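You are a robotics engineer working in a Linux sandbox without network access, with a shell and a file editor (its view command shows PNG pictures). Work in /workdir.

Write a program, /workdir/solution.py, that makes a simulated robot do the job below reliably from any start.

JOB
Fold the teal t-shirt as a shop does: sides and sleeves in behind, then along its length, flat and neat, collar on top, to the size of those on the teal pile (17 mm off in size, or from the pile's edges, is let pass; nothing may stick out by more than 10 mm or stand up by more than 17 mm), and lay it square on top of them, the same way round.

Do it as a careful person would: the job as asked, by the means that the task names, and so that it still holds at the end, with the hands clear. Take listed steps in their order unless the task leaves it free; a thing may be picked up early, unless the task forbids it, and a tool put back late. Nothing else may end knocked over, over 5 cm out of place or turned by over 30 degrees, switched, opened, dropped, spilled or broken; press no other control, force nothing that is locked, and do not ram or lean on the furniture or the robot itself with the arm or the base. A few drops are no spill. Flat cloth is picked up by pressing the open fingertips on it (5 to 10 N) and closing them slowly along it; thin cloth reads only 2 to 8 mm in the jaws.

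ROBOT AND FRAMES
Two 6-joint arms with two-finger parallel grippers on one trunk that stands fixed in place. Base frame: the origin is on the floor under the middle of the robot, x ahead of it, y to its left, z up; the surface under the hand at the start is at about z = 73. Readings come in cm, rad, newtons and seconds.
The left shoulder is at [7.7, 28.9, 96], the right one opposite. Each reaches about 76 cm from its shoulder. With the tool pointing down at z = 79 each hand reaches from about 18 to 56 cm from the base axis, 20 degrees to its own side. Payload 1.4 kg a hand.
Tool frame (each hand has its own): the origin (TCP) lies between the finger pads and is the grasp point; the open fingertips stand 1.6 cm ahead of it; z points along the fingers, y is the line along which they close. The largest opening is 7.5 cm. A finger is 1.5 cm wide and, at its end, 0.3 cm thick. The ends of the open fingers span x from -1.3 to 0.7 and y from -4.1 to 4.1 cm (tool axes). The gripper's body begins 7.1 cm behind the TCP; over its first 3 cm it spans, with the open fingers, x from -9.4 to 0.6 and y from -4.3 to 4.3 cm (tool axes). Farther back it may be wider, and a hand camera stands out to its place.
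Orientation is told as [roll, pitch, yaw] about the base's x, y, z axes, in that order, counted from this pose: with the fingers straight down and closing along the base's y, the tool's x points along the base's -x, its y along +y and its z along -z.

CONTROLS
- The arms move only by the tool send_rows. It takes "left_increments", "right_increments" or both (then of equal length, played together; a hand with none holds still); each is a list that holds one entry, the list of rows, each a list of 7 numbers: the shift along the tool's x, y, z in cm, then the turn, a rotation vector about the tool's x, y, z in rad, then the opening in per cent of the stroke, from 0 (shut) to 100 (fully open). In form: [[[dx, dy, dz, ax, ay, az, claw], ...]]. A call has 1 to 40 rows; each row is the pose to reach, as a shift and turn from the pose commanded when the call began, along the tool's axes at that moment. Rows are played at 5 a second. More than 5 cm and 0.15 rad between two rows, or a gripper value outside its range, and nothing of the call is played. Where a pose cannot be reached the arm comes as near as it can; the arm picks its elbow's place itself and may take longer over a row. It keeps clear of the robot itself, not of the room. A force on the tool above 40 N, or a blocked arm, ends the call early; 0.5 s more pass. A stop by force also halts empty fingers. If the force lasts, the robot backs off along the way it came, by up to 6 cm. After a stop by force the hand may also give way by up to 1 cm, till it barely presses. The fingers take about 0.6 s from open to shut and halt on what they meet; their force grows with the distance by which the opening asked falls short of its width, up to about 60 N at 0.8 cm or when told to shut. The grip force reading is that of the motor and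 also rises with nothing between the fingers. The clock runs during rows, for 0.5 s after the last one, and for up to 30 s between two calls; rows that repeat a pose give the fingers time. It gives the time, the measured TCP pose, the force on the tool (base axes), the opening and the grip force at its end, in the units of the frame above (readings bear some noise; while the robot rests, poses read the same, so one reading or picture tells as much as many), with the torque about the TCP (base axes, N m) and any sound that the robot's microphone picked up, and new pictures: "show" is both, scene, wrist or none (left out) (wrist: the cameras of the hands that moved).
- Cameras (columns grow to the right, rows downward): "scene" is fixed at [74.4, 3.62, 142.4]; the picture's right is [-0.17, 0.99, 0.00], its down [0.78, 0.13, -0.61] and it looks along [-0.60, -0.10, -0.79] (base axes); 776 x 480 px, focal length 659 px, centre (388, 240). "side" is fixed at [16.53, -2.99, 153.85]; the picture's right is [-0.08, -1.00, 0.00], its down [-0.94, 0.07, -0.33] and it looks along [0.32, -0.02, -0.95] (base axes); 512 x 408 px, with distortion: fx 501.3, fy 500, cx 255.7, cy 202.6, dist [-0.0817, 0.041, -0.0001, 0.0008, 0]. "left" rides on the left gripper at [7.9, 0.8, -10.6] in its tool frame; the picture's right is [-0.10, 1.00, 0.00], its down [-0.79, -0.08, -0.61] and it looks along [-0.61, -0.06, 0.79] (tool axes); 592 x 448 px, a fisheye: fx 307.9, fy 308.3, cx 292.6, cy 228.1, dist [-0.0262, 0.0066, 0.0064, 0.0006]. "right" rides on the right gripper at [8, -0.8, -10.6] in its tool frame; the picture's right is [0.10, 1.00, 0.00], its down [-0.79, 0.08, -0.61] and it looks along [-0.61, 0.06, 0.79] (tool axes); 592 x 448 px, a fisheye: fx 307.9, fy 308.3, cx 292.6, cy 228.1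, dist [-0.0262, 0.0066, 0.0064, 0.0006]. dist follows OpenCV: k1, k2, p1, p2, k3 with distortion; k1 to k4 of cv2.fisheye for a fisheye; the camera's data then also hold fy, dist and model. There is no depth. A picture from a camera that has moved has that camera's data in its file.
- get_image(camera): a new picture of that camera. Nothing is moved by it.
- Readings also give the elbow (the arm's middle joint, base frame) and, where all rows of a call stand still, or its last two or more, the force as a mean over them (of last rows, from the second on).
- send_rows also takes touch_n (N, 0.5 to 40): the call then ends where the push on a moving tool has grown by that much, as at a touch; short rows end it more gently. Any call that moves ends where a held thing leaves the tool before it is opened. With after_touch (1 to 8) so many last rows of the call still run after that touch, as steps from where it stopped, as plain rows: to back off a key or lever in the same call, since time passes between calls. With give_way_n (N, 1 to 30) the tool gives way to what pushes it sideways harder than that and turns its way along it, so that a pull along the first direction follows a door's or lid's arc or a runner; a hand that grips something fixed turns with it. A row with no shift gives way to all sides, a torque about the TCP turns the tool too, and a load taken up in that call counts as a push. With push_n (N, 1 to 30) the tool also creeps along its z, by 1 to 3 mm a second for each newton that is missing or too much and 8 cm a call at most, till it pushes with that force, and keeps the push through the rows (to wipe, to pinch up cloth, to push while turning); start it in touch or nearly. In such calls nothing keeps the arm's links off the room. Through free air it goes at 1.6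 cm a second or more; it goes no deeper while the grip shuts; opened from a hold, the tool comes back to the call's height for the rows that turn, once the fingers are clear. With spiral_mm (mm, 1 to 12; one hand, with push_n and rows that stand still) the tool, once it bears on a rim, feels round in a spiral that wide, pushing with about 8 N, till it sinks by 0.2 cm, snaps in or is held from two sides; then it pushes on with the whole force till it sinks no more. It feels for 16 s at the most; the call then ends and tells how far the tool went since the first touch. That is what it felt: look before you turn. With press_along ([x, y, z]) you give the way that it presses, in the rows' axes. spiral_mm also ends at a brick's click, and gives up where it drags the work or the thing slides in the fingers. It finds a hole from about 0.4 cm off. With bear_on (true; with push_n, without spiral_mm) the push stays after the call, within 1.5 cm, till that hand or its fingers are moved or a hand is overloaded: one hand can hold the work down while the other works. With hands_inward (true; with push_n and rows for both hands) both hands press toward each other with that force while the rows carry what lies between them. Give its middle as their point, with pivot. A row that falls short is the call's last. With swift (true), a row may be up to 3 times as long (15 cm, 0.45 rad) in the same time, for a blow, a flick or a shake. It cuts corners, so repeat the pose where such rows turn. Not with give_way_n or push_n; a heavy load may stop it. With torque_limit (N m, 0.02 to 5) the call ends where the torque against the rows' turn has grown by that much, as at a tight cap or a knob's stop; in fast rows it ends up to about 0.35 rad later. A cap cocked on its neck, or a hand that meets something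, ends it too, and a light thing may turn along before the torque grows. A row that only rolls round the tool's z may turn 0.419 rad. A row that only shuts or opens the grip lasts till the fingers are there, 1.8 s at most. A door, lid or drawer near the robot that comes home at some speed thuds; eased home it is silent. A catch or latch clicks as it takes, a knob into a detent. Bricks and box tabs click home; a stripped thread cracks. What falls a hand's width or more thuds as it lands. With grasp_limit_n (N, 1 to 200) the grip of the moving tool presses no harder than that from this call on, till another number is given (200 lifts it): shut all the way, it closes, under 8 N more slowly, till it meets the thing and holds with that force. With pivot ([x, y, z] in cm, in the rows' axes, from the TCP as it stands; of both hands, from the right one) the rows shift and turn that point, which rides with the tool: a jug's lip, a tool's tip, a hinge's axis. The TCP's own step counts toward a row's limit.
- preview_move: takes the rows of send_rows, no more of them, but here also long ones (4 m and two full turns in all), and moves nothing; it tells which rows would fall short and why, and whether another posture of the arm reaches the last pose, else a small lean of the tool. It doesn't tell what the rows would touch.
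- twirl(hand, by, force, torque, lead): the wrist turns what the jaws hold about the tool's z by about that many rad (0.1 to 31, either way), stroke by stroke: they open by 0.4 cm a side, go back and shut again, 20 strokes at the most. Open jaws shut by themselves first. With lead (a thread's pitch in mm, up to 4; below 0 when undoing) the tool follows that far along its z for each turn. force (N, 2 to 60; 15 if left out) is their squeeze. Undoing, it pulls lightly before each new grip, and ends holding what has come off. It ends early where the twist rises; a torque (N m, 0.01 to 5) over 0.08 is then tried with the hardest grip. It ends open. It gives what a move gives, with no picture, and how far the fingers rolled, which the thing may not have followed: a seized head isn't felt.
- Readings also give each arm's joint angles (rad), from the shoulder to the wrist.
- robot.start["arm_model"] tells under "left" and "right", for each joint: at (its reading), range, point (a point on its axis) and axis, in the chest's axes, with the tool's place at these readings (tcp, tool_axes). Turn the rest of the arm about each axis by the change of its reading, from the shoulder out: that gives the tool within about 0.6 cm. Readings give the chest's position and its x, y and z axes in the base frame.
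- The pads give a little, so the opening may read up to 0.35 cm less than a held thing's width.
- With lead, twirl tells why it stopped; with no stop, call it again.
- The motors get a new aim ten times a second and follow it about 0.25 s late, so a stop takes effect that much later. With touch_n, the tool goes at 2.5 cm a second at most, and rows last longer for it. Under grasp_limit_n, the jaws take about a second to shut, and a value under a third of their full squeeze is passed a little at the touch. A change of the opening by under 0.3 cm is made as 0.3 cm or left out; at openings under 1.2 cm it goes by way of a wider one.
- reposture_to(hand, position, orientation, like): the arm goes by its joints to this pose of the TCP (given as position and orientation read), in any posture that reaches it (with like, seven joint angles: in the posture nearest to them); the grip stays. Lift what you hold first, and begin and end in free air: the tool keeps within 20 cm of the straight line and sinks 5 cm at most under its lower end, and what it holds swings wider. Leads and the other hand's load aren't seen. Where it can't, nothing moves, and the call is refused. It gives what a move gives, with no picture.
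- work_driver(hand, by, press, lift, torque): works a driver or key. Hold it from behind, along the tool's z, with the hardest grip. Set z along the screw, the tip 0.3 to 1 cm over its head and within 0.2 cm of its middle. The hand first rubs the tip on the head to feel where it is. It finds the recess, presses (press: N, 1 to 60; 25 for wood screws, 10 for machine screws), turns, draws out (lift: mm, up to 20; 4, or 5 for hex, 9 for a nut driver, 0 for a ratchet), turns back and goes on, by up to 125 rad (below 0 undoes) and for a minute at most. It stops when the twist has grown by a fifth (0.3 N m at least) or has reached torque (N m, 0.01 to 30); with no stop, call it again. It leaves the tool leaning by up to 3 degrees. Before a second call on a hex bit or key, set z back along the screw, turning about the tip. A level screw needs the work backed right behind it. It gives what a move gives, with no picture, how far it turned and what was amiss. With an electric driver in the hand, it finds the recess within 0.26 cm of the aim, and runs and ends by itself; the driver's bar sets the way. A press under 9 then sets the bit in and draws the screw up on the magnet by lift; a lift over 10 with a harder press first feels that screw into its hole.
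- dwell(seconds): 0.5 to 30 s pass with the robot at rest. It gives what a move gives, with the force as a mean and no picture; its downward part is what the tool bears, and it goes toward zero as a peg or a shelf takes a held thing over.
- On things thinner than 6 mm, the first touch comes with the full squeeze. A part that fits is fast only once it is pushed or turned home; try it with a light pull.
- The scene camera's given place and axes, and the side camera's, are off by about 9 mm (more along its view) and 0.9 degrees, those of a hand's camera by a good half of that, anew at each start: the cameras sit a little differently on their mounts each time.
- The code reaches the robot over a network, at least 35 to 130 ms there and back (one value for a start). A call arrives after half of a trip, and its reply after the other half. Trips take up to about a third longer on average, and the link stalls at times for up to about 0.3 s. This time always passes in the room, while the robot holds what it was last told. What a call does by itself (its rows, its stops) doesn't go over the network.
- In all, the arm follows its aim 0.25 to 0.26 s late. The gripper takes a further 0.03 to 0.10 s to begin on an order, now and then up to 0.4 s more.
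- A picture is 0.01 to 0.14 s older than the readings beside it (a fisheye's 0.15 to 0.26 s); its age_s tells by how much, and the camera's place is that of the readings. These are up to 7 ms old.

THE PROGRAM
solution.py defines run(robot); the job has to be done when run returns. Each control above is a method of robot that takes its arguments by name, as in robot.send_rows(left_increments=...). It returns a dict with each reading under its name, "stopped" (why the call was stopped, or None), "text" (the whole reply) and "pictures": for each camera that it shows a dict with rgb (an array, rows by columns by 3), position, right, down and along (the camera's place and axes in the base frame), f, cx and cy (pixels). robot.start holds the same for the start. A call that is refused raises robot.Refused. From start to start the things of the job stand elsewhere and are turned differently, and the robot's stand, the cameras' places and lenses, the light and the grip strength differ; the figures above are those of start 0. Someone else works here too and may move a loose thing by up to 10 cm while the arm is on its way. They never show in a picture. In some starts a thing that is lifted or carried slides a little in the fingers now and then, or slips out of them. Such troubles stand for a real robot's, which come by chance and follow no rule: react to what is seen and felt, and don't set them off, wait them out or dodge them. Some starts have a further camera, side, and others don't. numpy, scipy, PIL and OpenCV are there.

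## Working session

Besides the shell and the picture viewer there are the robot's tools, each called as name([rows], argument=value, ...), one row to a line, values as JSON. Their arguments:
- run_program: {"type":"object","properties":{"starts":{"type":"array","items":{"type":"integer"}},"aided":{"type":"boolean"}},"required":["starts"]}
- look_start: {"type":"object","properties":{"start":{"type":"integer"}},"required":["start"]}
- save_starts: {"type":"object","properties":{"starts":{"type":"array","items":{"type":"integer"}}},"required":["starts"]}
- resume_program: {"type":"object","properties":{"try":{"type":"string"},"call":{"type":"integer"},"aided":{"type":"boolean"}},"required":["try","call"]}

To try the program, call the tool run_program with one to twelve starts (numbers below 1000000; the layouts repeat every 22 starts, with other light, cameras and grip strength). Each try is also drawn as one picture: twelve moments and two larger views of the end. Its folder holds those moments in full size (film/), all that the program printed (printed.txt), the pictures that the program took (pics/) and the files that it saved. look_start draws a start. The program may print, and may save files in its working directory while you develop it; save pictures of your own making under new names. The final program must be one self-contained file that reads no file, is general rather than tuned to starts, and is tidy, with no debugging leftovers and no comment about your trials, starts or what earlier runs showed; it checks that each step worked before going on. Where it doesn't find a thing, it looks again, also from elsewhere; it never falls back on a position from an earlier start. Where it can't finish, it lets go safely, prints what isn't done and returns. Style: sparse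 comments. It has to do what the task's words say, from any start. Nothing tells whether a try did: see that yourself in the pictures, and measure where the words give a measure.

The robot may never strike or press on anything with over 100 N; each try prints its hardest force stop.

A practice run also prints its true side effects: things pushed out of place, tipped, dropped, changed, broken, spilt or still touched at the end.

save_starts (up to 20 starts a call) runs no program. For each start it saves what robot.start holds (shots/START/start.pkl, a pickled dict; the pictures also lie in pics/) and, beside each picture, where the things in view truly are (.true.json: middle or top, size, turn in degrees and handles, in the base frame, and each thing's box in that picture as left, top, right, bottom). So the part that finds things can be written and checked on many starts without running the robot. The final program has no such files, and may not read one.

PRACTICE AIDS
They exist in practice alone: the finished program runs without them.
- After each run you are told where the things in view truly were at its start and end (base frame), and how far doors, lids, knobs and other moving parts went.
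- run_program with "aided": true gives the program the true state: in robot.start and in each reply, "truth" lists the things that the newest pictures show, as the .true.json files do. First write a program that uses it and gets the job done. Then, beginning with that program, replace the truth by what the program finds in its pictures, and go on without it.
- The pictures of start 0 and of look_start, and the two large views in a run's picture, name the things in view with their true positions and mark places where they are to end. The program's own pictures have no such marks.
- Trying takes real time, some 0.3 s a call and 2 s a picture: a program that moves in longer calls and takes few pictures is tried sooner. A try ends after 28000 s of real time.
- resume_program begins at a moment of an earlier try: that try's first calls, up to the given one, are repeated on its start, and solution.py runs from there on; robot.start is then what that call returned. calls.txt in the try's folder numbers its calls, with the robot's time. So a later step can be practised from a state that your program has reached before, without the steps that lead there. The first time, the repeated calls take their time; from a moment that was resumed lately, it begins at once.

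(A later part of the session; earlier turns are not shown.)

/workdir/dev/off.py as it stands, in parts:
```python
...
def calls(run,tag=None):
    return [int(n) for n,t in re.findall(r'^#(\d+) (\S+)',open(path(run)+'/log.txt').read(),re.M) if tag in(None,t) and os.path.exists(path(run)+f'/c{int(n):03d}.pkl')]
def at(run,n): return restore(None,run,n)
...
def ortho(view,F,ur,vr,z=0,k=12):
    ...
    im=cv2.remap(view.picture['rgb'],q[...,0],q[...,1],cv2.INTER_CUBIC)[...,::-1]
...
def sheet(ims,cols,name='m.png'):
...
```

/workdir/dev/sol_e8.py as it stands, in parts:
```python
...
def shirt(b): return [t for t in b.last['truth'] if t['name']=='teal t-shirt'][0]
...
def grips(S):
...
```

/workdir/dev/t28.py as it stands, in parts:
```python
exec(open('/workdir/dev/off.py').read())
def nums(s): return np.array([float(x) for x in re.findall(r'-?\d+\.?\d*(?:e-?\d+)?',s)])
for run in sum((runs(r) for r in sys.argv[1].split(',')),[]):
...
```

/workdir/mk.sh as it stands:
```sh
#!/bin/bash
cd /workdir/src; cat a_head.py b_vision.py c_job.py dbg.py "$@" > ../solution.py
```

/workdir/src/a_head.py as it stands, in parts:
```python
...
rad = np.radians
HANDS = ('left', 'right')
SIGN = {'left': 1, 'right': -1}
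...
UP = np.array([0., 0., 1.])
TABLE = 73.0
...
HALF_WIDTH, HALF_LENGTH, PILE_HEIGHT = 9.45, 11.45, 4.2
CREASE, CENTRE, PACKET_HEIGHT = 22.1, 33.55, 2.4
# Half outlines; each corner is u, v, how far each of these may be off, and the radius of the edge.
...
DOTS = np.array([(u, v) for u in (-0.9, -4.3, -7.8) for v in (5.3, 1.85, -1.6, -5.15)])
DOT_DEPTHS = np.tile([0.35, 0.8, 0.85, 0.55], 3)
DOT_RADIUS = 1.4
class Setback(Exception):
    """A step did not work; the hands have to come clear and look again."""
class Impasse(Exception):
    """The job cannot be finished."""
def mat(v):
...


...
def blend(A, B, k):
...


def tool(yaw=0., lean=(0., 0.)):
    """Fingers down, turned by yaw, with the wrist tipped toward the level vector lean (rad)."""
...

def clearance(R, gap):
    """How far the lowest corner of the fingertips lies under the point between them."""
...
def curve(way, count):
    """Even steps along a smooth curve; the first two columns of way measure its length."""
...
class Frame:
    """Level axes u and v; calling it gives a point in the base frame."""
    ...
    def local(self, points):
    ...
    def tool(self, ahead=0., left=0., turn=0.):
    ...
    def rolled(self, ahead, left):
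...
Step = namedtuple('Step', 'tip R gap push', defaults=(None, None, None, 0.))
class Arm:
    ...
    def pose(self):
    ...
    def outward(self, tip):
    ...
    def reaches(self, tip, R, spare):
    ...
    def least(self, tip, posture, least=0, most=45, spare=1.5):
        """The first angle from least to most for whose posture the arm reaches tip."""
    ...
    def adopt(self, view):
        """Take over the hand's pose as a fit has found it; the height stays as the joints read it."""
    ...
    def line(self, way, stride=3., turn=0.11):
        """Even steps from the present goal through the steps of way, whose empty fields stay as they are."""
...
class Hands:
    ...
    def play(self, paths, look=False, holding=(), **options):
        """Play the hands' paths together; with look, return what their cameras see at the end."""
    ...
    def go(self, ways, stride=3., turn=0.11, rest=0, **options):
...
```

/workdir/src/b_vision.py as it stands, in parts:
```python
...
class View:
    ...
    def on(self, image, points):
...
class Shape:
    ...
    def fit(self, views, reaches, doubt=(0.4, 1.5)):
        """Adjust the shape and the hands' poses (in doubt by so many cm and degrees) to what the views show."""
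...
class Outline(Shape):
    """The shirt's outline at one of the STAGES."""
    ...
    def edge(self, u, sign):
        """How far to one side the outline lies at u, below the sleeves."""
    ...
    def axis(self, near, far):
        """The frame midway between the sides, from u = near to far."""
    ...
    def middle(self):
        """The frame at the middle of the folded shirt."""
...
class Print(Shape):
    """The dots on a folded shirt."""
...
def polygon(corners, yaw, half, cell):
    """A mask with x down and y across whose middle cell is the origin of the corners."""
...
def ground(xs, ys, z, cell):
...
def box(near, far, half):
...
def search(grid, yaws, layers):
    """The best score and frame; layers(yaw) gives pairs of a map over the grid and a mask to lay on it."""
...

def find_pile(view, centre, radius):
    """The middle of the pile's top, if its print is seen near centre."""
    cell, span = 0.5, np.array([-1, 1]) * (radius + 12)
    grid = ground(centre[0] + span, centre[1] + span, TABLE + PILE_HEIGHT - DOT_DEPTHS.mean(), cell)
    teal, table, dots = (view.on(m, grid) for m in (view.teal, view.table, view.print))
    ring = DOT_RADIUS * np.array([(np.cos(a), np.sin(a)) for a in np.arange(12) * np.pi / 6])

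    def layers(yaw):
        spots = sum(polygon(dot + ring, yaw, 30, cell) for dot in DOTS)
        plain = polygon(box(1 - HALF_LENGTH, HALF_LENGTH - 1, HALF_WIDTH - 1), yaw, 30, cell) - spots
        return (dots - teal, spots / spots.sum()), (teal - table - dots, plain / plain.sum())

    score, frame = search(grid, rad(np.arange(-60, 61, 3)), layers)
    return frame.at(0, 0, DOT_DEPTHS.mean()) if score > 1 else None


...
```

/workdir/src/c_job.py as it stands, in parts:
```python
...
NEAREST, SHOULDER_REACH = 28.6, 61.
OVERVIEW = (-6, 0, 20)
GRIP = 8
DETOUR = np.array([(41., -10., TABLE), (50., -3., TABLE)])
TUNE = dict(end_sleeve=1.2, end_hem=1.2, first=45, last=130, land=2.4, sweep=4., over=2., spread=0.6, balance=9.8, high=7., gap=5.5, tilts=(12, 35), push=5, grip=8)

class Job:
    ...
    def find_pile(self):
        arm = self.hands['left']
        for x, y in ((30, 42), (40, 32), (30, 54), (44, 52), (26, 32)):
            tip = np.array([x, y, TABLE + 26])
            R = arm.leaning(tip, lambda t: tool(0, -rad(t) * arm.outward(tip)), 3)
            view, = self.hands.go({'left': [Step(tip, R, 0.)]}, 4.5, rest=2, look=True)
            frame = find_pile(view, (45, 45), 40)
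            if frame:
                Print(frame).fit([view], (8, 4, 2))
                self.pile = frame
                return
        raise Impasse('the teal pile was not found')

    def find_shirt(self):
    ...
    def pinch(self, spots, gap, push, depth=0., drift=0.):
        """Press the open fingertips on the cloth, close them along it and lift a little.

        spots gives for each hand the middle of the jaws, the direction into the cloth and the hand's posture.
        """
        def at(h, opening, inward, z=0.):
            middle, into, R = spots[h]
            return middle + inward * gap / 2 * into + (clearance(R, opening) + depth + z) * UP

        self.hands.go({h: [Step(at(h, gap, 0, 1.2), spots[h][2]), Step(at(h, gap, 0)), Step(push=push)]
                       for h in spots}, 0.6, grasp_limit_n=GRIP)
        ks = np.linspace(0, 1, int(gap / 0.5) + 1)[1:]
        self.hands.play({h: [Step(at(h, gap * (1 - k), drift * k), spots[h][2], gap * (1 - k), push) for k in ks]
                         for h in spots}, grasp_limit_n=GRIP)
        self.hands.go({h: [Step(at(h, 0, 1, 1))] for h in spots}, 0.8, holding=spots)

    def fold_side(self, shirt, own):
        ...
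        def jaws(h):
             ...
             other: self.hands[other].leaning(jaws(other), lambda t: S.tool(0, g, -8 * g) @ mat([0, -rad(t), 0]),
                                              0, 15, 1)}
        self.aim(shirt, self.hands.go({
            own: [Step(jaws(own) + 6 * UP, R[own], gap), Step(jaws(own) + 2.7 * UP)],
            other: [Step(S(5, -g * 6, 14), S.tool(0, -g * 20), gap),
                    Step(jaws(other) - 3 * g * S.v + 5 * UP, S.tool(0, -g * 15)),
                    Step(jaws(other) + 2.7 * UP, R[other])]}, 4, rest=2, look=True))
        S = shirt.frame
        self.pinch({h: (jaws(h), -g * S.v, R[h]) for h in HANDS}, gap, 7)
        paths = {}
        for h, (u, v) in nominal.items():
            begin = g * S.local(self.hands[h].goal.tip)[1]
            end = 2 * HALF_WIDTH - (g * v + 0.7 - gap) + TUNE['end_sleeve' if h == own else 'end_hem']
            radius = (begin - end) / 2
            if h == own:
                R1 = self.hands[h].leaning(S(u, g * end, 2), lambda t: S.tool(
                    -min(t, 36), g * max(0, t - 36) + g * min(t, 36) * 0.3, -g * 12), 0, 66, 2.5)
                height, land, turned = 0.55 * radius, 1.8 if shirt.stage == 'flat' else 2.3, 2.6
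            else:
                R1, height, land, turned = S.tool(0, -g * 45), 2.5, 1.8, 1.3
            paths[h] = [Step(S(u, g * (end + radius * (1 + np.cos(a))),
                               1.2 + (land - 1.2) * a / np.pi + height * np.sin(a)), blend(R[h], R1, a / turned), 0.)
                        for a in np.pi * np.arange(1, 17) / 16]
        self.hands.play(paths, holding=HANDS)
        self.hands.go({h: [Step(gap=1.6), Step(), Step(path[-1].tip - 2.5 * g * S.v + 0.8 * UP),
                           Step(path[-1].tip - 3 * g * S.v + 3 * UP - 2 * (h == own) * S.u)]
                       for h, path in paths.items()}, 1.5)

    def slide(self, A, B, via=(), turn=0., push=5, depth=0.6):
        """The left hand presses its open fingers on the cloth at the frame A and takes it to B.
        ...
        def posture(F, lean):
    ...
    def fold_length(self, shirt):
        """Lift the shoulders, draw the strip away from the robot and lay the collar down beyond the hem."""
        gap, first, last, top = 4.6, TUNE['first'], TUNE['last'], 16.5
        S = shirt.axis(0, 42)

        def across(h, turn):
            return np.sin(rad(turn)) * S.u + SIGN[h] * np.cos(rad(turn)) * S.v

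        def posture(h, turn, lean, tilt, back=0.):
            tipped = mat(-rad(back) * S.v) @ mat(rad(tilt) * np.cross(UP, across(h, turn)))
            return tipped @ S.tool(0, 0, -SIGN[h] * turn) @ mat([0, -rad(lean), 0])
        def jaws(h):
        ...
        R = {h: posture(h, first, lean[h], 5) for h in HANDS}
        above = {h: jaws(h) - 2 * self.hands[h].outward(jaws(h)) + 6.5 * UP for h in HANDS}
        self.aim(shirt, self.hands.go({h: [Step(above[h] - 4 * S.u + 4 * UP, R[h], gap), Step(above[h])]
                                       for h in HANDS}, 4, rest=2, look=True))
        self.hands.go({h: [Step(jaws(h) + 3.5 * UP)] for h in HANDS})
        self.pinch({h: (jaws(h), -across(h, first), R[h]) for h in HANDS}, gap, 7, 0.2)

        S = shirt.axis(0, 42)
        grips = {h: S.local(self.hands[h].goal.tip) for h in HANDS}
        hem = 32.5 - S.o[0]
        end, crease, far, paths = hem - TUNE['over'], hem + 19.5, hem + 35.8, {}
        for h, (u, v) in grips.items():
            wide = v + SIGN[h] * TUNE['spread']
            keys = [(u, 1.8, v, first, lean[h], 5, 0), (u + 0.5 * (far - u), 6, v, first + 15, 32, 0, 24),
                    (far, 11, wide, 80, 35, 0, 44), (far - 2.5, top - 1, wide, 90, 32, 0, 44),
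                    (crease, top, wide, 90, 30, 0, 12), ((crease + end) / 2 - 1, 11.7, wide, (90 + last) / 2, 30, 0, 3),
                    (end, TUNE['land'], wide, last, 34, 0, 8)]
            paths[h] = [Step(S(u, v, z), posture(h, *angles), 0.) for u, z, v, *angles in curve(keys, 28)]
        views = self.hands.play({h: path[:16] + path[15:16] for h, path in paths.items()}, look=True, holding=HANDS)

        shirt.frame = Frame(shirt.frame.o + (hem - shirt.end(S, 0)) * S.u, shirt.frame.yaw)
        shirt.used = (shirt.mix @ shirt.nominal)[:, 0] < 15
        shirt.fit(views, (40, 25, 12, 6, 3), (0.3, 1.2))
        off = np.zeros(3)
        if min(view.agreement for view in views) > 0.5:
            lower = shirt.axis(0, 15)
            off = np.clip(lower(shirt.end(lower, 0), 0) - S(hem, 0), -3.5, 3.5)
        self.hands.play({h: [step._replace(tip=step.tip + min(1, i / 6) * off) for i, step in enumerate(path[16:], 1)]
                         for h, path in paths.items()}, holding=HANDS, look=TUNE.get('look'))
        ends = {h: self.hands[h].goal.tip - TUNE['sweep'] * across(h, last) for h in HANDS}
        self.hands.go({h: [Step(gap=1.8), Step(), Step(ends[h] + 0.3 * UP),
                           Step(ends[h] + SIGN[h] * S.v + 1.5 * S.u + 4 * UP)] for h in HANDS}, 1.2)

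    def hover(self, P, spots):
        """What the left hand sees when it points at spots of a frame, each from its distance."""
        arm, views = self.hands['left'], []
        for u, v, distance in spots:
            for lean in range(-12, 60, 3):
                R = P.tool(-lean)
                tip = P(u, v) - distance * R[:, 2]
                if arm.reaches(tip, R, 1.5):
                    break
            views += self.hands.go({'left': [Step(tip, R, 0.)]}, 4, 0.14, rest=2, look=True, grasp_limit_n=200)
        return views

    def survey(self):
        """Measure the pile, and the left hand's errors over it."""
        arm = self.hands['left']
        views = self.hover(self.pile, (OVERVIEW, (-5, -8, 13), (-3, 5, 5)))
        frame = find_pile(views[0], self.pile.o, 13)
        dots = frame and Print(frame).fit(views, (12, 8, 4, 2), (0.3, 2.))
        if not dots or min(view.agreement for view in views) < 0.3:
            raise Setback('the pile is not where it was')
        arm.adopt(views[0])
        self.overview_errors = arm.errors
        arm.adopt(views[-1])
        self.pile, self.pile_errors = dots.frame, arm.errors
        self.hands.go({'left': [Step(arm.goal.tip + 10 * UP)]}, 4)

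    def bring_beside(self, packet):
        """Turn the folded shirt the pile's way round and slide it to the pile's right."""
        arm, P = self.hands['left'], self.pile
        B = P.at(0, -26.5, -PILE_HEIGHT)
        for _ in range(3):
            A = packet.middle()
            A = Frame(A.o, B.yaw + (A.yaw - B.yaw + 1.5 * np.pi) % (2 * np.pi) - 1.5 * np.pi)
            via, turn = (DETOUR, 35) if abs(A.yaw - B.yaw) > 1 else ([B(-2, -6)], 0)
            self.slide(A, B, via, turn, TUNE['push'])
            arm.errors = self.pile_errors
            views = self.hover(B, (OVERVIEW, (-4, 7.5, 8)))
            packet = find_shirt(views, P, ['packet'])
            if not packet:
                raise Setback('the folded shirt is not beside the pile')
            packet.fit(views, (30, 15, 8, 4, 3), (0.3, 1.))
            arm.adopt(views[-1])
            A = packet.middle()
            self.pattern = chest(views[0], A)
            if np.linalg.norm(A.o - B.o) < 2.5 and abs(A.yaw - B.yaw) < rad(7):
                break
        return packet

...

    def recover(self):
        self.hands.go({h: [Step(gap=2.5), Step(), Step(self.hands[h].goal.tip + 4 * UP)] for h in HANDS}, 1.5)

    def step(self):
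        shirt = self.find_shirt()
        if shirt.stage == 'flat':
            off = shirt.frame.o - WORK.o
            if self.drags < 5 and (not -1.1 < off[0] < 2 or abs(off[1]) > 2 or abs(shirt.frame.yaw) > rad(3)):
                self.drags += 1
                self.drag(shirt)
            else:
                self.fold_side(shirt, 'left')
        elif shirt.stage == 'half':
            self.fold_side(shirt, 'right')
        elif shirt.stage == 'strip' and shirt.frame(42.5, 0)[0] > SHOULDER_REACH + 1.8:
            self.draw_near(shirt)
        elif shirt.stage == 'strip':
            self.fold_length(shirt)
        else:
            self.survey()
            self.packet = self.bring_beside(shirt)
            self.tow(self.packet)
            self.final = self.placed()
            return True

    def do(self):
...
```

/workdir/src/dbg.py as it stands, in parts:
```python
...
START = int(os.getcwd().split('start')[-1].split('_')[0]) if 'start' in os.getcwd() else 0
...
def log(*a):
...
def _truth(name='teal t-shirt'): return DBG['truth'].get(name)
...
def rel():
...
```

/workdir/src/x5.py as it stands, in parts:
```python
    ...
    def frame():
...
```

```bash
cd /workdir; cp src/c_job.py dev/c_job_030.py; cp src/b_vision.py dev/b_vision_030.py; python3 - <<'E'
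p='/workdir/src/c_job.py'; s=open(p).read()
def rep(a,b):
    global s
    assert s.count(a)==1,(s.count(a),a); s=s.replace(a,b)
rep("TUNE = dict(end_sleeve=1.2, end_hem=1.2, first=45, last=130, land=2.4, sweep=4., over=2., spread=0.6, balance=9.8, high=7., gap=5.5, tilts=(12, 35), push=5, grip=8)",
    "TUNE = dict(balance=9.4, high=7., gap=7., rise=0.5, pin=6, lead=2.2, chunks=[])")
# pinch
rep("""        spots gives for each hand the middle of the jaws, the direction into the cloth and the hand's posture.
        \"\"\"""","""        spots gives for each hand the middle of the jaws, the direction into the cloth and the hand's posture.
        Returns how much higher than expected each hand has met the cloth.
        \"\"\"""")
rep("""        ks = np.linspace(0, 1, int(gap / 0.5) + 1)[1:]
        self.hands.play({h: [Step(at(h, gap * (1 - k), drift * k), spots[h][2], gap * (1 - k), push) for k in ks]
                         for h in spots}, grasp_limit_n=GRIP)
        self.hands.go({h: [Step(at(h, 0, 1, 1))] for h in spots}, 0.8, holding=spots)
""","""        higher = {h: max(0., self.hands[h].pose()[0][2] - self.hands[h].goal.tip[2]) for h in spots}
        ks = np.linspace(0, 1, int(gap / 0.5) + 1)[1:]
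        self.hands.play({h: [Step(at(h, gap * (1 - k), drift * k, higher[h] / 2), spots[h][2], gap * (1 - k), push)
                             for k in ks] for h in spots}, grasp_limit_n=GRIP)
        self.hands.go({h: [Step(at(h, 0, max(drift, 0.6), 0.6 + higher[h])), Step(at(h, 0, 1, 1.2 + higher[h]))]
                       for h in spots}, 1.5, holding=spots)
        return higher
""")
rep("""        self.pinch({h: (jaws(h), -g * S.v, R[h]) for h in HANDS}, gap, 7)
        paths = {}
        for h, (u, v) in nominal.items():
            begin = g * S.local(self.hands[h].goal.tip)[1]
            end = 2 * HALF_WIDTH - (g * v + 0.7 - gap) + TUNE['end_sleeve' if h == own else 'end_hem']
""","""        higher = self.pinch({h: (jaws(h), -g * S.v, R[h]) for h in HANDS}, gap, 7)
        paths = {}
        for h, (u, v) in nominal.items():
            width = SLEEVE_WIDTH if h == own else HEM_WIDTH
            if shirt.stage == 'half':
                width += np.clip(0.8 * (width - shirt.edge(u + 4, 1)), -0.5, 1. if h == own else 0.3)
            begin = g * S.local(self.hands[h].goal.tip)[1]
            end = 2 * width - (g * v + 0.7 - gap) + (2.1 if h == own else 1.3)
""")
rep("""            paths[h] = [Step(S(u, g * (end + radius * (1 + np.cos(a))),
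                               1.2 + (land - 1.2) * a / np.pi + height * np.sin(a)), blend(R[h], R1, a / turned), 0.)
                        for a in np.pi * np.arange(1, 17) / 16]
""","""            paths[h] = [Step(S(u, g * (end + radius * (1 + np.cos(a))),
                               higher[h] + 1.3 + (land - 1.3) * a / np.pi + height * np.sin(a)),
                             blend(R[h], R1, a / turned), 0.) for a in np.pi * np.arange(1, 17) / 16]
""")
rep("OVERVIEW = (-6, 0, 20)","SLEEVE_WIDTH, HEM_WIDTH = 9.15, 8.55\nOVERVIEW = (-6, 0, 20)")
rep("gap, first, last, top = 4.6, TUNE['first'], TUNE['last'], 16.5","gap, first, last, top = 4.6, 45, 130, 16.5")
a=s.index("        grips = {h: S.local(self.hands[h].goal.tip) for h in HANDS}"); b=s.index("    def hover(")
s=s[:a]+'''        grips = {h: S.local(self.hands[h].goal.tip) for h in HANDS}
        begin, uneven = (grips['left'][0] + grips['right'][0]) / 2, (grips['left'][0] - grips['right'][0]) / 2
        hem = 32.5 - S.o[0]
        end, crease, far = hem - 2, hem + 19.5, hem + 35.8

        def path(h, uneven):
            """The hand that holds more cloth keeps that much ahead along the strip, so that it hangs straight."""
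            v, ahead = grips[h][1], SIGN[h] * uneven
            wide = v + 0.6 * SIGN[h]
            keys = [(begin, 1.8, v, 0, first, lean[h], 5, 0), ((begin + far) / 2, 6, v, 35, first + 15, 32, 0, 24),
                    (far, 11, wide, 55, 80, 35, 0, 44), (far - 2.5, top - 1, wide, 70, 90, 32, 0, 44),
                    (crease, top, wide, 90, 90, 30, 0, 12),
                    ((crease + end) / 2 - 1, 11.7, wide, 130, (90 + last) / 2, 30, 0, 3),
                    (end, 2.4, wide, 180, last, 34, 0, 8)]
            return [Step(S(u + ahead * np.cos(rad(slope)), v, z + ahead * np.sin(rad(slope))), posture(h, *angles), 0.)
                    for u, z, v, slope, *angles in curve(keys, 28)]

        views = self.hands.play({h: path(h, uneven)[:16] + path(h, uneven)[15:16] for h in HANDS},
                                look=True, holding=HANDS)
        shirt.frame = Frame(shirt.frame.o + (hem - shirt.end(S, 0)) * S.u, shirt.frame.yaw)
        shirt.used = (shirt.mix @ shirt.nominal)[:, 0] < 15
        shirt.fit(views, (40, 25, 12, 6, 3), (0.3, 1.2))
        off = np.zeros(3)
        if min(view.agreement for view in views) > 0.5:
            lower = shirt.axis(0, 15)
            off = np.clip(lower(shirt.end(lower, 0), 0) - S(hem, 0), -3.5, 3.5)
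        self.hands.play({h: [step._replace(tip=step.tip + min(1, i / 6) * off)
                             for i, step in enumerate(path(h, uneven - 0.2 * off @ S.v)[16:], 1)] for h in HANDS},
                        holding=HANDS)
        ends = {h: self.hands[h].goal.tip - 4 * across(h, last) for h in HANDS}
        self.hands.go({h: [Step(gap=1.8), Step(), Step(ends[h] + 0.3 * UP),
                           Step(ends[h] + SIGN[h] * S.v + 1.5 * S.u + 4 * UP)] for h in HANDS}, 1.2)

'''+s[b:]
rep("self.slide(A, B, via, turn, TUNE['push'])","self.slide(A, B, via, turn, 4.5)")
open(p,'w').write(s)
E
cat dev/mock2.py
```

```text
import sys,os,pickle,importlib,numpy as np
sys.path[:0]=['/workdir','/workdir/dev']
from cam import load,truth
import solution as S
import col
from g1 import C,BOX
class Mock:
    class Refused(Exception): pass
    def __init__(s,n):
        s.start=load(n%22); t,p=truth(n%22); s.start['truth']=[t]+p; s.A={h:S.Arm(h,s.start) for h in S.HANDS}; s.r=dict(s.start); s.r.pop('truth'); s.r['text']=''
        oc=np.array(t['own_corners']); d=np.array(t['neck'])-oc[:2].mean(0); s.F=S.Frame((*oc[:2].mean(0)[:2],73),np.arctan2(d[1],d[0])); s.stage='flat'; s.P=S.Frame((*p[0]['centre'][:2],77.2),S.rad(p[0]['yaw']+90))
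    def send_rows(s,swift=False,show=None,**k):
        L={h:[] for h in S.HANDS}; r=dict(s.r); r['stopped']=None; worst=0; el=9
        for h,A in s.A.items():
            if h+'_increments' not in k: continue
            rows=np.array(k[h+'_increments'][0]); assert len(rows)<=40 and rows[:,6].min()>=0 and rows[:,6].max()<=100
            full=np.vstack([np.zeros(7),rows]); m=3 if swift else 1
            assert np.linalg.norm(np.diff(full[:,:3],axis=0),axis=1).max()<=5*m
            assert max(np.linalg.norm(S.vec(S.mat(x[3:6]).T@S.mat(y[3:6]))) for x,y in zip(full,full[1:]))<=0.15*m
            p0,R0=A.chain(A.aim)[:2]; p0=p0-R0@S.TIP
            for x in rows:
                R=R0@S.mat(x[3:6]); A.aim=A.solve(p0+R0@x[:3]+R@S.TIP,R,A.aim)[0]; L[h].append(col.links(h,A.aim)); el=min(el,A.aim[2])
                d=A.aim-S.SAG-A.q; A.q=A.q+np.sign(d)*np.maximum(abs(d)-S.FRICTION,0)
            p,R=A.chain(A.q)[:2]
            if p[2]<73.1: A.q=A.solve(np.r_[p[:2],73.1],R,A.q)[0]
            q=np.zeros(7); q[S.JOINTS]=A.q; r[h+'_joint angles']=list(q); r[h+'_width']=max(0.3,rows[-1,6]*0.075); n=len(rows)
        L={h:np.array(L[h] or [col.links(h,A.aim)]) for h,A in s.A.items()}; G=col.gap(L['left'],L['right'],C); S.log(f"gap {G.min():.1f} at {G.argmin()}/{len(G)} stand {min(col.stand(l,C,BOX).min() for l in L.values()):.1f}"+(' swift' if swift else '')+f' elbow {np.degrees(el):.0f}')
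        r['t']=r['t']+n*0.2+0.6; s.r=r; return r
if __name__=='__main__':
  for n in map(int,sys.argv[2:]):
    d=f'/tmp/mock/x_start{n}'; os.makedirs(d,exist_ok=True); os.chdir(d); importlib.reload(S)
    if os.path.exists('log.txt'): os.remove('log.txt')
    M=Mock(n)
    class V:
        def __init__(s,p,arm): s.arm=arm; s.agreement=1; s.moved=np.zeros(6)
    S.View=V; S.Shape.fit=lambda s,*a:s; S.misfit=lambda *a:0; S.Arm.adopt=lambda *a:None; S.pickle=type('p',(),dict(dump=lambda *a:None))
    S.find_shirt=lambda *a:S.Outline(M.stage,M.F); S.find_pile=lambda *a:M.P; S.chest=lambda *a:0; S.find_again=lambda *a:(1,M.P.at(0,0))
    slid=S.Frame.slid
    def wrap(name,after):
        f=getattr(S.Job,name)
        def g(s,*a,**k): r=f(s,*a,**k); after(); return r
        g.__code__=g.__code__.replace(co_name='go'); setattr(S.Job,name,g)
    def sl(s,t): M.T=slid(s,t); return M.T
    S.Frame.slid=sl
    wrap('drag',lambda:setattr(M,'F',M.T)); wrap('fold_side',lambda:setattr(M,'stage',{'flat':'half','half':'strip'}[M.stage]))
    wrap('fold_length',lambda:(setattr(M,'stage','packet'),setattr(M,'F',S.Frame((73.6,M.F.o[1],73),M.F.yaw+np.pi))))
    wrap('draw_near',lambda:setattr(M,'F',S.Frame((19.3,M.F.o[1],73),M.F.yaw)))
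    wrap('slide',lambda:M.stage=='packet' and setattr(M,'F',M.P.at(-S.CENTRE,-26.5,-4.2)))
    rows0=S.Arm.rows
    def rows(s,path):
        q=s.q; w=0
        for st in path: q,e=s.solve(st.tip,st.R,q); w=max(w,e)
        if w>0.3: S.log(f'lean {np.degrees(w/3):.0f}')
        return rows0(s,path)
    S.Arm.rows=rows
    if hasattr(S,'mock_patch'): S.mock_patch(M)
    S.run(M); T=open('log.txt').read().split('\n'); g=''; out=[]; le=''
    for l in T:
        if l.startswith('gap'): g=l
        elif l.startswith('lean'): le+=' '+l
        elif l.startswith('#'):
            w=g.split()
            if sys.argv[1]=='v' or le or float(w[1])<1.5 or float(w[5])<1 or float(w[-1])<33: out.append(l.split(' real')[0]+' '+g+le)
            le=''; last=l
        elif l and not l.startswith('    ') and not l.startswith('{') and not l.startswith('REL'): out.append(l)
    print('==',n,last.split(' real')[0]); print('\n'.join(out))
```

```bash
cd /workdir; cat > dev/t29.py <<'E'
exec(open('/workdir/dev/off.py').read())
def nums(s): return np.array([float(x) for x in re.findall(r'-?\d+\.?\d*(?:e-?\d+)?',s)])
ims=[]
for run in sum((runs(r) for r in sys.argv[1].split(',')),[]):
  T=open(path(run)+'/log.txt').read()
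  for n in calls(run,'scoop'):
    f=re.findall(r'FIT (\w+) (packet) (\[.*?\]) (\S+) cpu.*?du (\[.*?\]).*?dv (\[.*?\])',T[:T.index(f'#{n} scoop')],re.S)[-1]
    p=Outline(f[1],Frame(nums(f[2]),rad(float(f[3])))); p.offset=np.c_[nums(f[4]),nums(f[5])]
    S=p.middle(); u=p.end(S,0)+9.8; E=S.at(u,(p.edge(CENTRE+u,1)+p.edge(CENTRE+u,-1))/2)
    J=at(run,n); v=J.views[0]; im,g=ortho(v,E,(-13,10),(-12,5),0.3,12); cv2.putText(im,run+f' #{n}',(4,14),0,0.5,(0,255,255),1)
    cv2.line(im,g(-13,0),g(10,0),(0,255,255),1); cv2.rectangle(im,g(-4,-3),g(0,-1.5),(0,0,255),1); ims.append(im)
    L=ground((-4,0),(-3,-1.5),0.,0.25); print(run,n,v.on(v.teal,E(L[...,0],L[...,1],0.3)).mean().round(2),v.on(v.table,E(L[...,0],L[...,1],0.3)).mean().round(2))
sheet(ims,8)
E
python3 dev/t29.py 030
```

```text
030_0 51 1.0 0.0
030_25 50 0.25 0.64
030_48 70 0.07 0.87
030_77 54 0.69 0.01
030_100 51 0.86 0.1
030_149 51 1.0 0.0
030_175 51 0.02 0.8
030_184 84 0.29 0.54
030_207 54 0.96 0.03
030_235 51 0.0 0.98
030_247 47 0.48 0.37
```

View /workdir/dev/m.png

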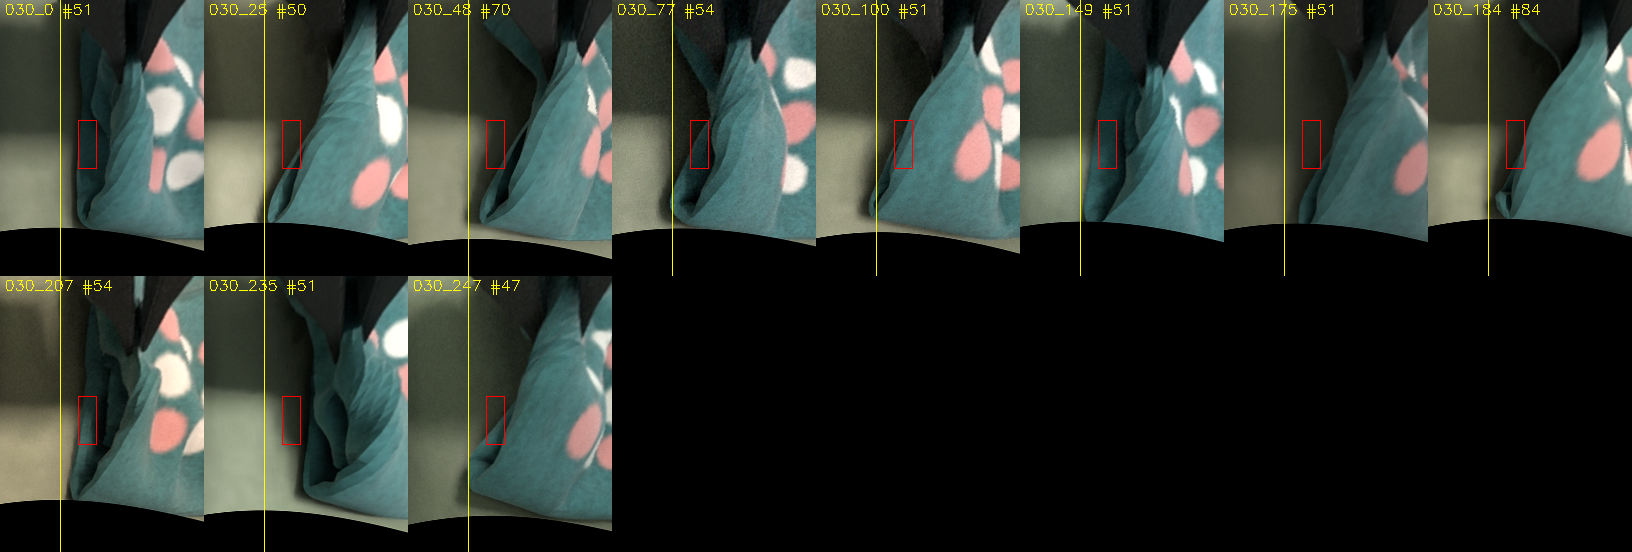

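```bash
cd /workdir; python3 - <<'E'
p='/workdir/src/b_vision.py'; s=open(p).read()
a=s.index("def find_pile(view")
s=s[:a]+'''def find_print(view, near, radius, turn):
    """The middle of a folded shirt's top, if its print is seen within radius and turn (degrees) of the frame near."""
    cell, span = 0.5, np.array([-1, 1]) * (radius + 12)
    grid = ground(near.o[0] + span, near.o[1] + span, near.o[2] - DOT_DEPTHS.mean(), cell)
    teal, table, dots = (view.on(m, grid) for m in (view.teal, view.table, view.print))
    ring = DOT_RADIUS * np.array([(np.cos(a), np.sin(a)) for a in np.arange(12) * np.pi / 6])

    def layers(yaw):
        spots = sum(polygon(dot + ring, yaw, 30, cell) for dot in DOTS)
        plain = polygon(box(1 - HALF_LENGTH, HALF_LENGTH - 1, HALF_WIDTH - 1), yaw, 30, cell) - spots
        return (dots - teal, spots / spots.sum()), (teal - table - dots, plain / plain.sum())

    score, frame = search(grid, near.yaw + rad(np.arange(-turn, turn + 1, 3)), layers)
    return frame.at(0, 0, DOT_DEPTHS.mean()) if score > 0.8 else None


def lifted_whole(view, edge):
    """Whether both halves of the folded shirt have left the table where its left edge was taken."""
    across = np.arange(2, -8, -0.25)
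    near, far = (0.25 * np.r_[view.on(view.teal, edge(u, across, 0.3)) > 0.9, True].argmax() for u in (-7, 1))
    return far - near > 1.5
'''
open(p,'w').write(s)
p='/workdir/src/a_head.py'; s=open(p).read()
s=s.replace("CREASE, CENTRE, PACKET_HEIGHT = 22.1, 33.55, 2.4","CREASE, CENTRE, PACKET_HEIGHT = 22.1, 33.55, 3.")
open(p,'w').write(s)
p='/workdir/src/c_job.py'; s=open(p).read()
def rep(a,b):
    global s
    assert s.count(a)==1,(s.count(a),a); s=s.replace(a,b)
rep("frame = find_pile(view, (45, 45), 40)","frame = find_print(view, Frame((45, 45, TABLE + PILE_HEIGHT), 0.), 40, 60)")
rep("frame = find_pile(views[0], self.pile.o, 13)","frame = find_print(views[0], self.pile, 13, 45)")
a=s.index("    def bring_beside("); b=s.index("    def recover(")
s=s[:a]+'''    def look_beside(self):
        """The folded shirt at the pile's right; also notes where its print lies on it."""
        arm = self.hands['left']
        arm.errors = self.pile_errors
        views = self.hover(self.pile.at(0, -BESIDE, -PILE_HEIGHT), (OVERVIEW, (-4, 7.5, 8)))
        packet = find_shirt(views, self.pile, ['packet'])
        if not packet:
            raise Setback('the folded shirt is not beside the pile')
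        packet.fit(views, (30, 15, 8, 4, 3), (0.3, 1.))
        arm.adopt(views[-1])
        middle = packet.middle()
        top = self.top(views[0], middle)
        self.print_offset = (*top.local(middle.o), 0., middle.yaw - top.yaw) if top else (0., 0., 0., 0.)
        return packet

    def top(self, view, base):
        """The frame of the print on a folded shirt that lies near the frame base."""
        frame = find_print(view, base.at(0, 0, PACKET_HEIGHT), 6, 30)
        return frame and Print(frame, 0.2).fit([view], (8, 4, 2), (0.01, 0.03)).frame

    def bring_beside(self, packet):
        """Turn the folded shirt the pile's way round and slide it to the pile's right."""
        B = self.pile.at(0, -BESIDE, -PILE_HEIGHT)
        for _ in range(3):
            A = packet.middle()
            A = Frame(A.o, B.yaw + (A.yaw - B.yaw + 1.5 * np.pi) % (2 * np.pi) - 1.5 * np.pi)
            if np.linalg.norm(A.o - B.o) < 2.5 and abs(A.yaw - B.yaw) < rad(7):
                break
            via, turn = (DETOUR, 35) if abs(A.yaw - B.yaw) > 1 else ([B(-2, -6)], 0)
            self.slide(A, B, via, turn, 4.5)
            packet = self.look_beside()
        return packet

    def scoop(self, edge):
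        """One finger pins the folded shirt while the other heaps its left side up against it; then they lift."""
        arm, gap, pin = self.hands['left'], TUNE['gap'], TUNE['pin']
        lean = arm.least(edge(0, -2), lambda t: edge.rolled(-t, 35), 0, 36)

        def step(opening, z=0.1, push=0.):
            tilt = np.arcsin(TUNE['rise'] / max(opening, 2.))
            R = edge.rolled(-lean, np.degrees(tilt))
            return Step(edge(0, 1 - gap + opening / 2 * np.cos(tilt), clearance(R, opening) + z), R, opening, push)

        self.hands.go({'left': [step(gap, 8), step(gap, 4)]}, 4)
        self.hands.go({'left': [step(gap, 1.2), step(gap), step(gap, push=pin)]}, 0.6, grasp_limit_n=GRIP)
        path = [step(opening, push=pin) for opening in np.linspace(gap, 1.6, 12)[1:]]
        self.hands.play({'left': path + path[-1:] + [step(1.2, push=pin)._replace(gap=0.)] * 4}, grasp_limit_n=GRIP)
        tip = arm.goal.tip
        view, = self.hands.go({'left': [Step(tip + UP), Step(tip + 4.5 * UP, edge.rolled(-lean, 35))]}, 1., rest=1,
                              holding=['left'], look=True)
        return lifted_whole(view, edge)

    def let_go(self, side):
        """Open the left hand and draw it off to one side, so that the heaped edge rolls out flat."""
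        tip = self.hands['left'].goal.tip + 6 * side
        self.hands.go({'left': [Step(gap=2.5), Step(), Step(tip + 2.5 * UP), Step(tip - 3 * side + 9 * UP)]}, 1.5)

    def take(self, packet):
        """Take the folded shirt's left side where it balances; returns that place, from the shirt's middle."""
        for _ in range(3):
            S = packet.middle()
            u = packet.end(S, 0) + TUNE['balance']
            half = (packet.edge(CENTRE + u, 1) + packet.edge(CENTRE + u, -1)) / 2
            if self.scoop(S.at(u, half)):
                return u, half + 1 - TUNE['gap']
            self.hands.go({'left': [Step(S(u, half + 2 - TUNE['gap'], 2.2))]}, 1.)
            self.let_go(S.v)
            packet = self.bring_beside(self.look_beside())
        raise Impasse('the fingers do not get hold of both halves of the folded shirt')

    def tow(self, u, v):
        """Draw the folded shirt up onto the pile."""
        arm, P, high = self.hands['left'], self.pile, TUNE['high']
        arm.errors = self.pile_errors
        (u0, v0), R0, v1 = P.local(arm.goal.tip), arm.goal.R, v + TUNE['lead'] - 1
        way = curve([(v0, arm.goal.tip[2] - P.o[2], 0, u0), (-17, 4.3, 0.5, (u0 + 2 * u) / 3), (-7, high - 1.5, 0.8, u),
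                     (v1 - 3.5, high, 1, u), (v1 - 1.2, high - 2.5, 1, u), (v1, 1.8, 1, u)], 27)
        end = P(u, v1 + 6, 4)
        R1 = next((R for R in (P.rolled(ahead, left) for left in range(40, -31, -4) for ahead in (-10, -20, 0, 10, 20))
                   if (end + R @ arm.lens)[0] > 21 and arm.reaches(end, R, 1) and arm.reaches(P(u, v1 - 3, high), R, 2)), R0)
        path = [Step(P(u, v, z), blend(R0, R1, k), 0.) for v, z, k, u in way]
        done = 0
        for n in TUNE['chunks']:
            self.hands.play({'left': path[done:n], 'right': [self.hands['right'].goal]}, holding=['left'], look=True)
            done = n
        if path[done:]:
            self.hands.play({'left': path[done:]}, holding=['left'])
        self.let_go(P.v)

    def placed(self):
        """The frame at the middle of the shirt on the pile, told by its print."""
        self.hands['left'].errors = self.overview_errors
        view, = self.hover(self.pile, [OVERVIEW])
        top = self.top(view, self.pile)
        if not top:
            raise Impasse('the shirt does not lie flat on the pile')
        self.hands['left'].errors = self.pile_errors
        return top.at(*self.print_offset).at(0, 0, -PACKET_HEIGHT)

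'''+s[b:]
rep("""            self.packet = self.bring_beside(shirt)
            self.tow(self.packet)
            self.final = self.placed()
""","""            self.tow(*self.take(self.bring_beside(shirt)))
""")
rep("OVERVIEW = (-6, 0, 20)","OVERVIEW, BESIDE = (-6, 0, 20), 26.5")
open(p,'w').write(s)
E
cat > src/x9.py <<'E'


def state(J, tag):
    P = J.pile; t, p = _truth(), _truth('folded teal t-shirt'); f = lambda x: ((np.array(x) - P.o) @ np.c_[P.u, P.v, UP]).round(1).tolist()
    log('STATE', tag, 'c', f(t['centre']), 'corners', f(t['corners']), 'neck', f(t['neck']), 'hem', f(t['own_corners'][:2]), 'top', round(t['top_z'] - 77.2, 1), 'pile', f(p['centre'])[:2], round(p['yaw'] + 90 - np.degrees(P.yaw), 1))
def report(J, tag):
    F = J.placed(); log('PLACED', tag, J.pile.local(F.o), np.degrees(F.yaw - J.pile.yaw).round(1)); state(J, tag); rel(); return F
def upright(J, F, tip, turn=0):
    arm = J.hands['left']
    for t in sorted(range(-45, 31, 3), key=abs):
        R = mat(rad(t) * (F.u * 0 + np.cross(UP, F.u))) @ F.tool(0, 0, turn) if turn == 0 else F.tool(0, 0, turn) @ mat([0, rad(t), 0])
        if (tip + R @ arm.lens)[0] > 19 and arm.reaches(tip, R, 1.5): return R
    log('no posture'); return F.tool(0, 0, turn)
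def pat(J, F, spots, z0=1.2):
    for u, v in spots:
        R = upright(J, F, F(u, v, 3))
        J.hands.go({'left': [Step(F(u, v, 6), R, 0.)]}, 4)
        J.hands.go({'left': [Step(F(u, v, z0)), Step(push=2.), Step(push=2.), Step(F(u, v, 6))]}, 1.2)
def tug(J, F, kind, s):
    H = J.hands; arm = H['left']; gap = 4.6
    if kind == 'push':
        a, b = F(-9.3, -s * 12.5, 0.), F(-9.3, -s * 7.5, 0.); R = upright(J, F, a)
        H.go({'left': [Step(a + 9 * UP, R, 0.), Step(a + 4 * UP)]}, 4); H.go({'left': [Step(a), Step(b), Step(b), Step(b - s * 1.5 * F.v), Step(b - s * 2 * F.v + 6 * UP)]}, 1.); return
    if kind == 'crease':
        middle, into, shift = F(-11.45 - 0.8 + gap / 2, -s * 5.5, -0.3), F.u, -2.5 * F.u + 2.5 * s * F.v
        azimuth = np.arctan2(*arm.outward(middle)[1::-1]); R = upright(J, F, middle, 90 if F.yaw < azimuth else -90)
    else:
        middle, into, shift = F(-7., s * (9.2 + 0.8 - gap / 2), -0.3), -s * F.v, 3.2 * s * F.v; R = upright(J, F, middle)
    H.go({'left': [Step(middle + 10 * UP, R, gap), Step(middle + 4.5 * UP)]}, 4, 0.14)
    J.pinch({'left': (middle, into, R)}, gap, 5, 0.2, 1.); tip = arm.goal.tip
    H.go({'left': [Step(tip + 2 * UP), Step(tip + shift + 2 * UP), Step(tip + shift + 0.7 * UP)]}, 0.8, holding=['left'], look=True)
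    tip = arm.goal.tip
    H.go({'left': [Step(tip - 1.5 * into, gap=4.), Step(tip - 3.5 * into + 2.5 * UP), Step(tip - 2.5 * into + 7 * UP)]}, 1.2)
_tow0 = Job.tow
def _tow(self, u, v):
    P = self.pile; log('GRIP', u, v, self.print_offset)
    self.hands.go({'right': [Step(np.array([min(P.o[0], 44), min(P.o[1] - 52, 0), TABLE + 20]), tool(rad(75), (-rad(5), -rad(22))), 7.5)]}, 4.5, 0.14); _tow0(self, u, v)
Job.tow = _tow
_lw0 = lifted_whole
def lifted_whole(*a): r = _lw0(*a); log('WHOLE', r); return r
def experiment(robot):
    k = START // 22
    TUNE.update(rise=[0.35, 0.65][k % 2], gap=[6.3, 7.2][k // 2 % 2], balance=[9.0, 9.8][(k // 4 + k) % 2], chunks=[8, 14, 19, 23, 27]); log(TUNE)
    J = Job(robot); J.do()
    try:
        F = report(J, 'tow')
        for kind in [('crease', 'side', 'push'), ('side', 'push', 'crease'), ('push', 'crease', 'side')][k % 3]:
            s = 1 if F.yaw > J.pile.yaw else -1
            try: tug(J, F, kind, s)
            except Setback: J.recover()
            F = report(J, f'{kind}{s:+d}')
        pat(J, F, [(-8.5, 6.5), (-8.5, -6.5), (-2, 6.5), (-2, -6.5)]); report(J, 'pat')
    except Impasse: state(J, 'wrecked')
E
sed -i "s/S.find_pile=lambda \*a:M.P; S.chest=lambda \*a:0; S.find_again=lambda \*a:(1,M.P.at(0,0))/S.find_print=lambda v,near,r,t:M.P if t>40 else near; S.lifted_whole=lambda *a:True/" dev/mock2.py
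./mk.sh x9.py; python3 dev/mock2.py q 0 25 48 77 100 129 149 175 184 207 235 247 2>&1 | grep -v "^PLACED\|^STATE\|^GRIP" | cut -c1-160
```

```text
== 0 #80 hover t=200.8
#7 pinch t=20.8 gap 2.6 at 0/10 stand 0.6 elbow 37
#8 pinch t=23.2 gap 4.6 at 0/9 stand 0.6 elbow 40
#28 pinch t=72.6 gap 0.9 at 2/3 stand 31.8 swift elbow 56
#29 fold_length t=76.6 gap 0.7 at 0/17 stand 27.2 swift elbow 68
== 25 #80 hover t=202.0
#6 fold_side t=19.4 gap 1.3 at 15/18 stand 1.3 swift elbow 37
#7 pinch t=21.8 gap 2.1 at 0/9 stand 0.7 elbow 40
#8 pinch t=24.2 gap 3.8 at 0/9 stand 0.7 elbow 43
#9 pinch t=25.2 gap 0.8 at 1/2 stand 2.0 swift elbow 41
#28 pinch t=73.6 gap 0.9 at 2/3 stand 31.6 swift elbow 54
#29 fold_length t=77.6 gap 0.7 at 0/17 stand 27.2 swift elbow 67
#65 tug t=168.2 gap 39.7 at 9/14 stand 0.9 elbow 100
#66 pinch t=171.2 gap 40.9 at 0/12 stand -3.5 elbow 151
#67 pinch t=173.6 gap 42.0 at 8/9 stand -3.1 elbow 149
#68 pinch t=174.6 gap 41.4 at 1/2 stand -0.3 elbow 147
#69 tug t=177.2 gap 38.0 at 7/10 stand -1.5 elbow 145
#70 tug t=179.8 gap 37.4 at 9/10 stand -0.8 elbow 147
== 48 #83 hover t=214.8
#9 fold_side t=27.6 gap 1.0 at 15/18 stand 1.3 swift elbow 35
#10 pinch t=30.0 gap 1.8 at 0/9 stand 0.7 elbow 38
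#11 pinch t=32.4 gap 3.5 at 0/9 stand 0.7 elbow 41
#12 pinch t=33.4 gap 0.5 at 1/2 stand 2.0 swift elbow 41
#31 pinch t=81.8 gap 0.9 at 2/3 stand 31.4 swift elbow 53
#32 fold_length t=85.8 gap 0.7 at 0/17 stand 27.1 swift elbow 66
== 77 #80 hover t=202.6
#7 pinch t=20.2 gap 2.3 at 0/10 stand 0.8 elbow 37
#8 pinch t=22.6 gap 4.3 at 0/9 stand 0.8 elbow 40
#28 pinch t=71.8 gap 0.9 at 2/3 stand 31.6 swift elbow 55
#29 fold_length t=75.8 gap 0.7 at 0/17 stand 27.2 swift elbow 68
#36 survey t=93.2 gap 50.2 at 2/3 stand 21.9 swift elbow 30
#39 slide t=110.4 gap 40.2 at 0/9 stand 15.7 elbow 23
#40 slide t=111.6 gap 44.3 at 2/3 stand 15.7 elbow 23
#43 scoop t=117.0 gap 51.0 at 0/5 stand 15.7 elbow 23
#44 scoop t=119.8 gap 51.0 at 6/11 stand 15.7 elbow 23
#45 scoop t=123.6 gap 51.0 at 4/16 stand 15.7 elbow 23
== 100 #80 hover t=202.6
#14 pinch t=39.2 gap 2.8 at 0/10 stand 0.6 elbow 40
#15 pinch t=41.6 gap 4.9 at 0/9 stand 0.6 elbow 43
#28 pinch t=72.2 gap 0.9 at 2/3 stand 31.9 swift elbow 56
#29 fold_length t=76.2 gap 0.7 at 0/17 stand 27.3 swift elbow 68
#38 slide t=108.2 gap 15.9 at 10/40 stand 11.3 swift elbow 24
#39 slide t=110.2 gap 42.2 at 0/7 stand 15.7 elbow 24
#40 slide t=111.4 gap 44.6 at 2/3 stand 15.7 elbow 24
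#43 scoop t=116.8 gap 51.0 at 0/5 stand 15.7 elbow 23
#44 scoop t=119.6 gap 51.1 at 6/11 stand 15.7 elbow 23
#45 scoop t=123.4 gap 51.0 at 5/16 stand 15.7 elbow 23
#46 scoop t=125.2 gap 51.0 at 0/6 stand 15.7 swift elbow 24
== 129 #80 hover t=203.6
#28 pinch t=72.6 gap 0.9 at 2/3 stand 31.8 swift elbow 54
#29 fold_length t=76.6 gap 0.7 at 0/17 stand 27.2 swift elbow 66
no posture
#58 tug t=154.6 gap 29.9 at 0/14 stand 0.5 swift elbow 90
#59 pinch t=157.6 gap 31.1 at 0/12 stand -4.2 elbow 131
#60 pinch t=160.0 gap 31.2 at 8/9 stand -3.7 elbow 129
#61 pinch t=161.0 gap 31.1 at 1/2 stand -0.7 elbow 127
#62 tug t=163.6 gap 30.7 at 7/10 stand -1.8 elbow 126
#63 tug t=166.2 gap 30.3 at 9/10 stand -0.8 elbow 132
== 149 #80 hover t=204.4
#14 pinch t=40.0 gap 2.6 at 0/10 stand 0.7 elbow 38
#15 pinch t=42.4 gap 4.7 at 0/9 stand 0.7 elbow 42
#28 pinch t=73.0 gap 0.9 at 2/3 stand 31.9 swift elbow 56
#29 fold_length t=77.0 gap 0.7 at 0/17 stand 27.3 swift elbow 68
#36 survey t=95.2 gap 51.2 at 2/3 stand 21.4 swift elbow 35 lean 7
#69 tug t=179.2 gap 33.3 at 0/7 stand 12.5 elbow 25
== 175 #80 hover t=202.0
#7 pinch t=20.4 gap 2.5 at 0/10 stand 0.7 elbow 38
#8 pinch t=22.8 gap 4.6 at 0/9 stand 0.7 elbow 42
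#28 pinch t=72.2 gap 0.9 at 2/3 stand 31.8 swift elbow 56
#29 fold_length t=76.2 gap 0.7 at 0/17 stand 27.2 swift elbow 68
== 184 #79 hover t=200.2
#7 pinch t=21.8 gap 2.8 at 0/10 stand 0.8 elbow 40
#8 pinch t=24.2 gap 4.8 at 0/9 stand 0.8 elbow 44
#28 pinch t=73.8 gap 0.9 at 2/3 stand 32.0 swift elbow 55
#29 fold_length t=77.8 gap 0.7 at 0/17 stand 27.3 swift elbow 67
== 207 #80 hover t=202.8
#14 pinch t=40.0 gap 2.7 at 0/10 stand 0.8 elbow 40
#15 pinch t=42.4 gap 4.8 at 0/9 stand 0.8 elbow 43
#28 pinch t=73.0 gap 0.9 at 2/3 stand 32.0 swift elbow 55
#29 fold_length t=77.0 gap 0.7 at 0/17 stand 27.3 swift elbow 67
#55 tug t=145.2 gap 31.7 at 0/14 stand 0.5 swift elbow 94
#56 pinch t=148.2 gap 33.3 at 0/12 stand -4.3 elbow 128
#57 pinch t=150.6 gap 33.2 at 8/9 stand -3.9 elbow 128
#58 pinch t=151.6 gap 33.2 at 1/2 stand -0.7 elbow 126
#59 tug t=154.2 gap 33.0 at 7/10 stand -1.9 elbow 125
#60 tug t=156.8 gap 32.4 at 9/10 stand -1.0 elbow 130
== 235 #80 hover t=202.0
#28 pinch t=73.0 gap 0.9 at 2/3 stand 32.0 swift elbow 56
#29 fold_length t=77.0 gap 0.7 at 0/17 stand 27.3 swift elbow 68
== 247 #80 hover t=202.0
#28 pinch t=72.4 gap 0.9 at 2/3 stand 32.0 swift elbow 55
#29 fold_length t=76.4 gap 0.7 at 0/17 stand 27.3 swift elbow 67
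#36 survey t=94.0 gap 48.1 at 2/3 stand 21.9 swift elbow 36 lean 7
#55 tug t=143.0 gap 38.2 at 0/7 stand 22.0 swift elbow 29
```

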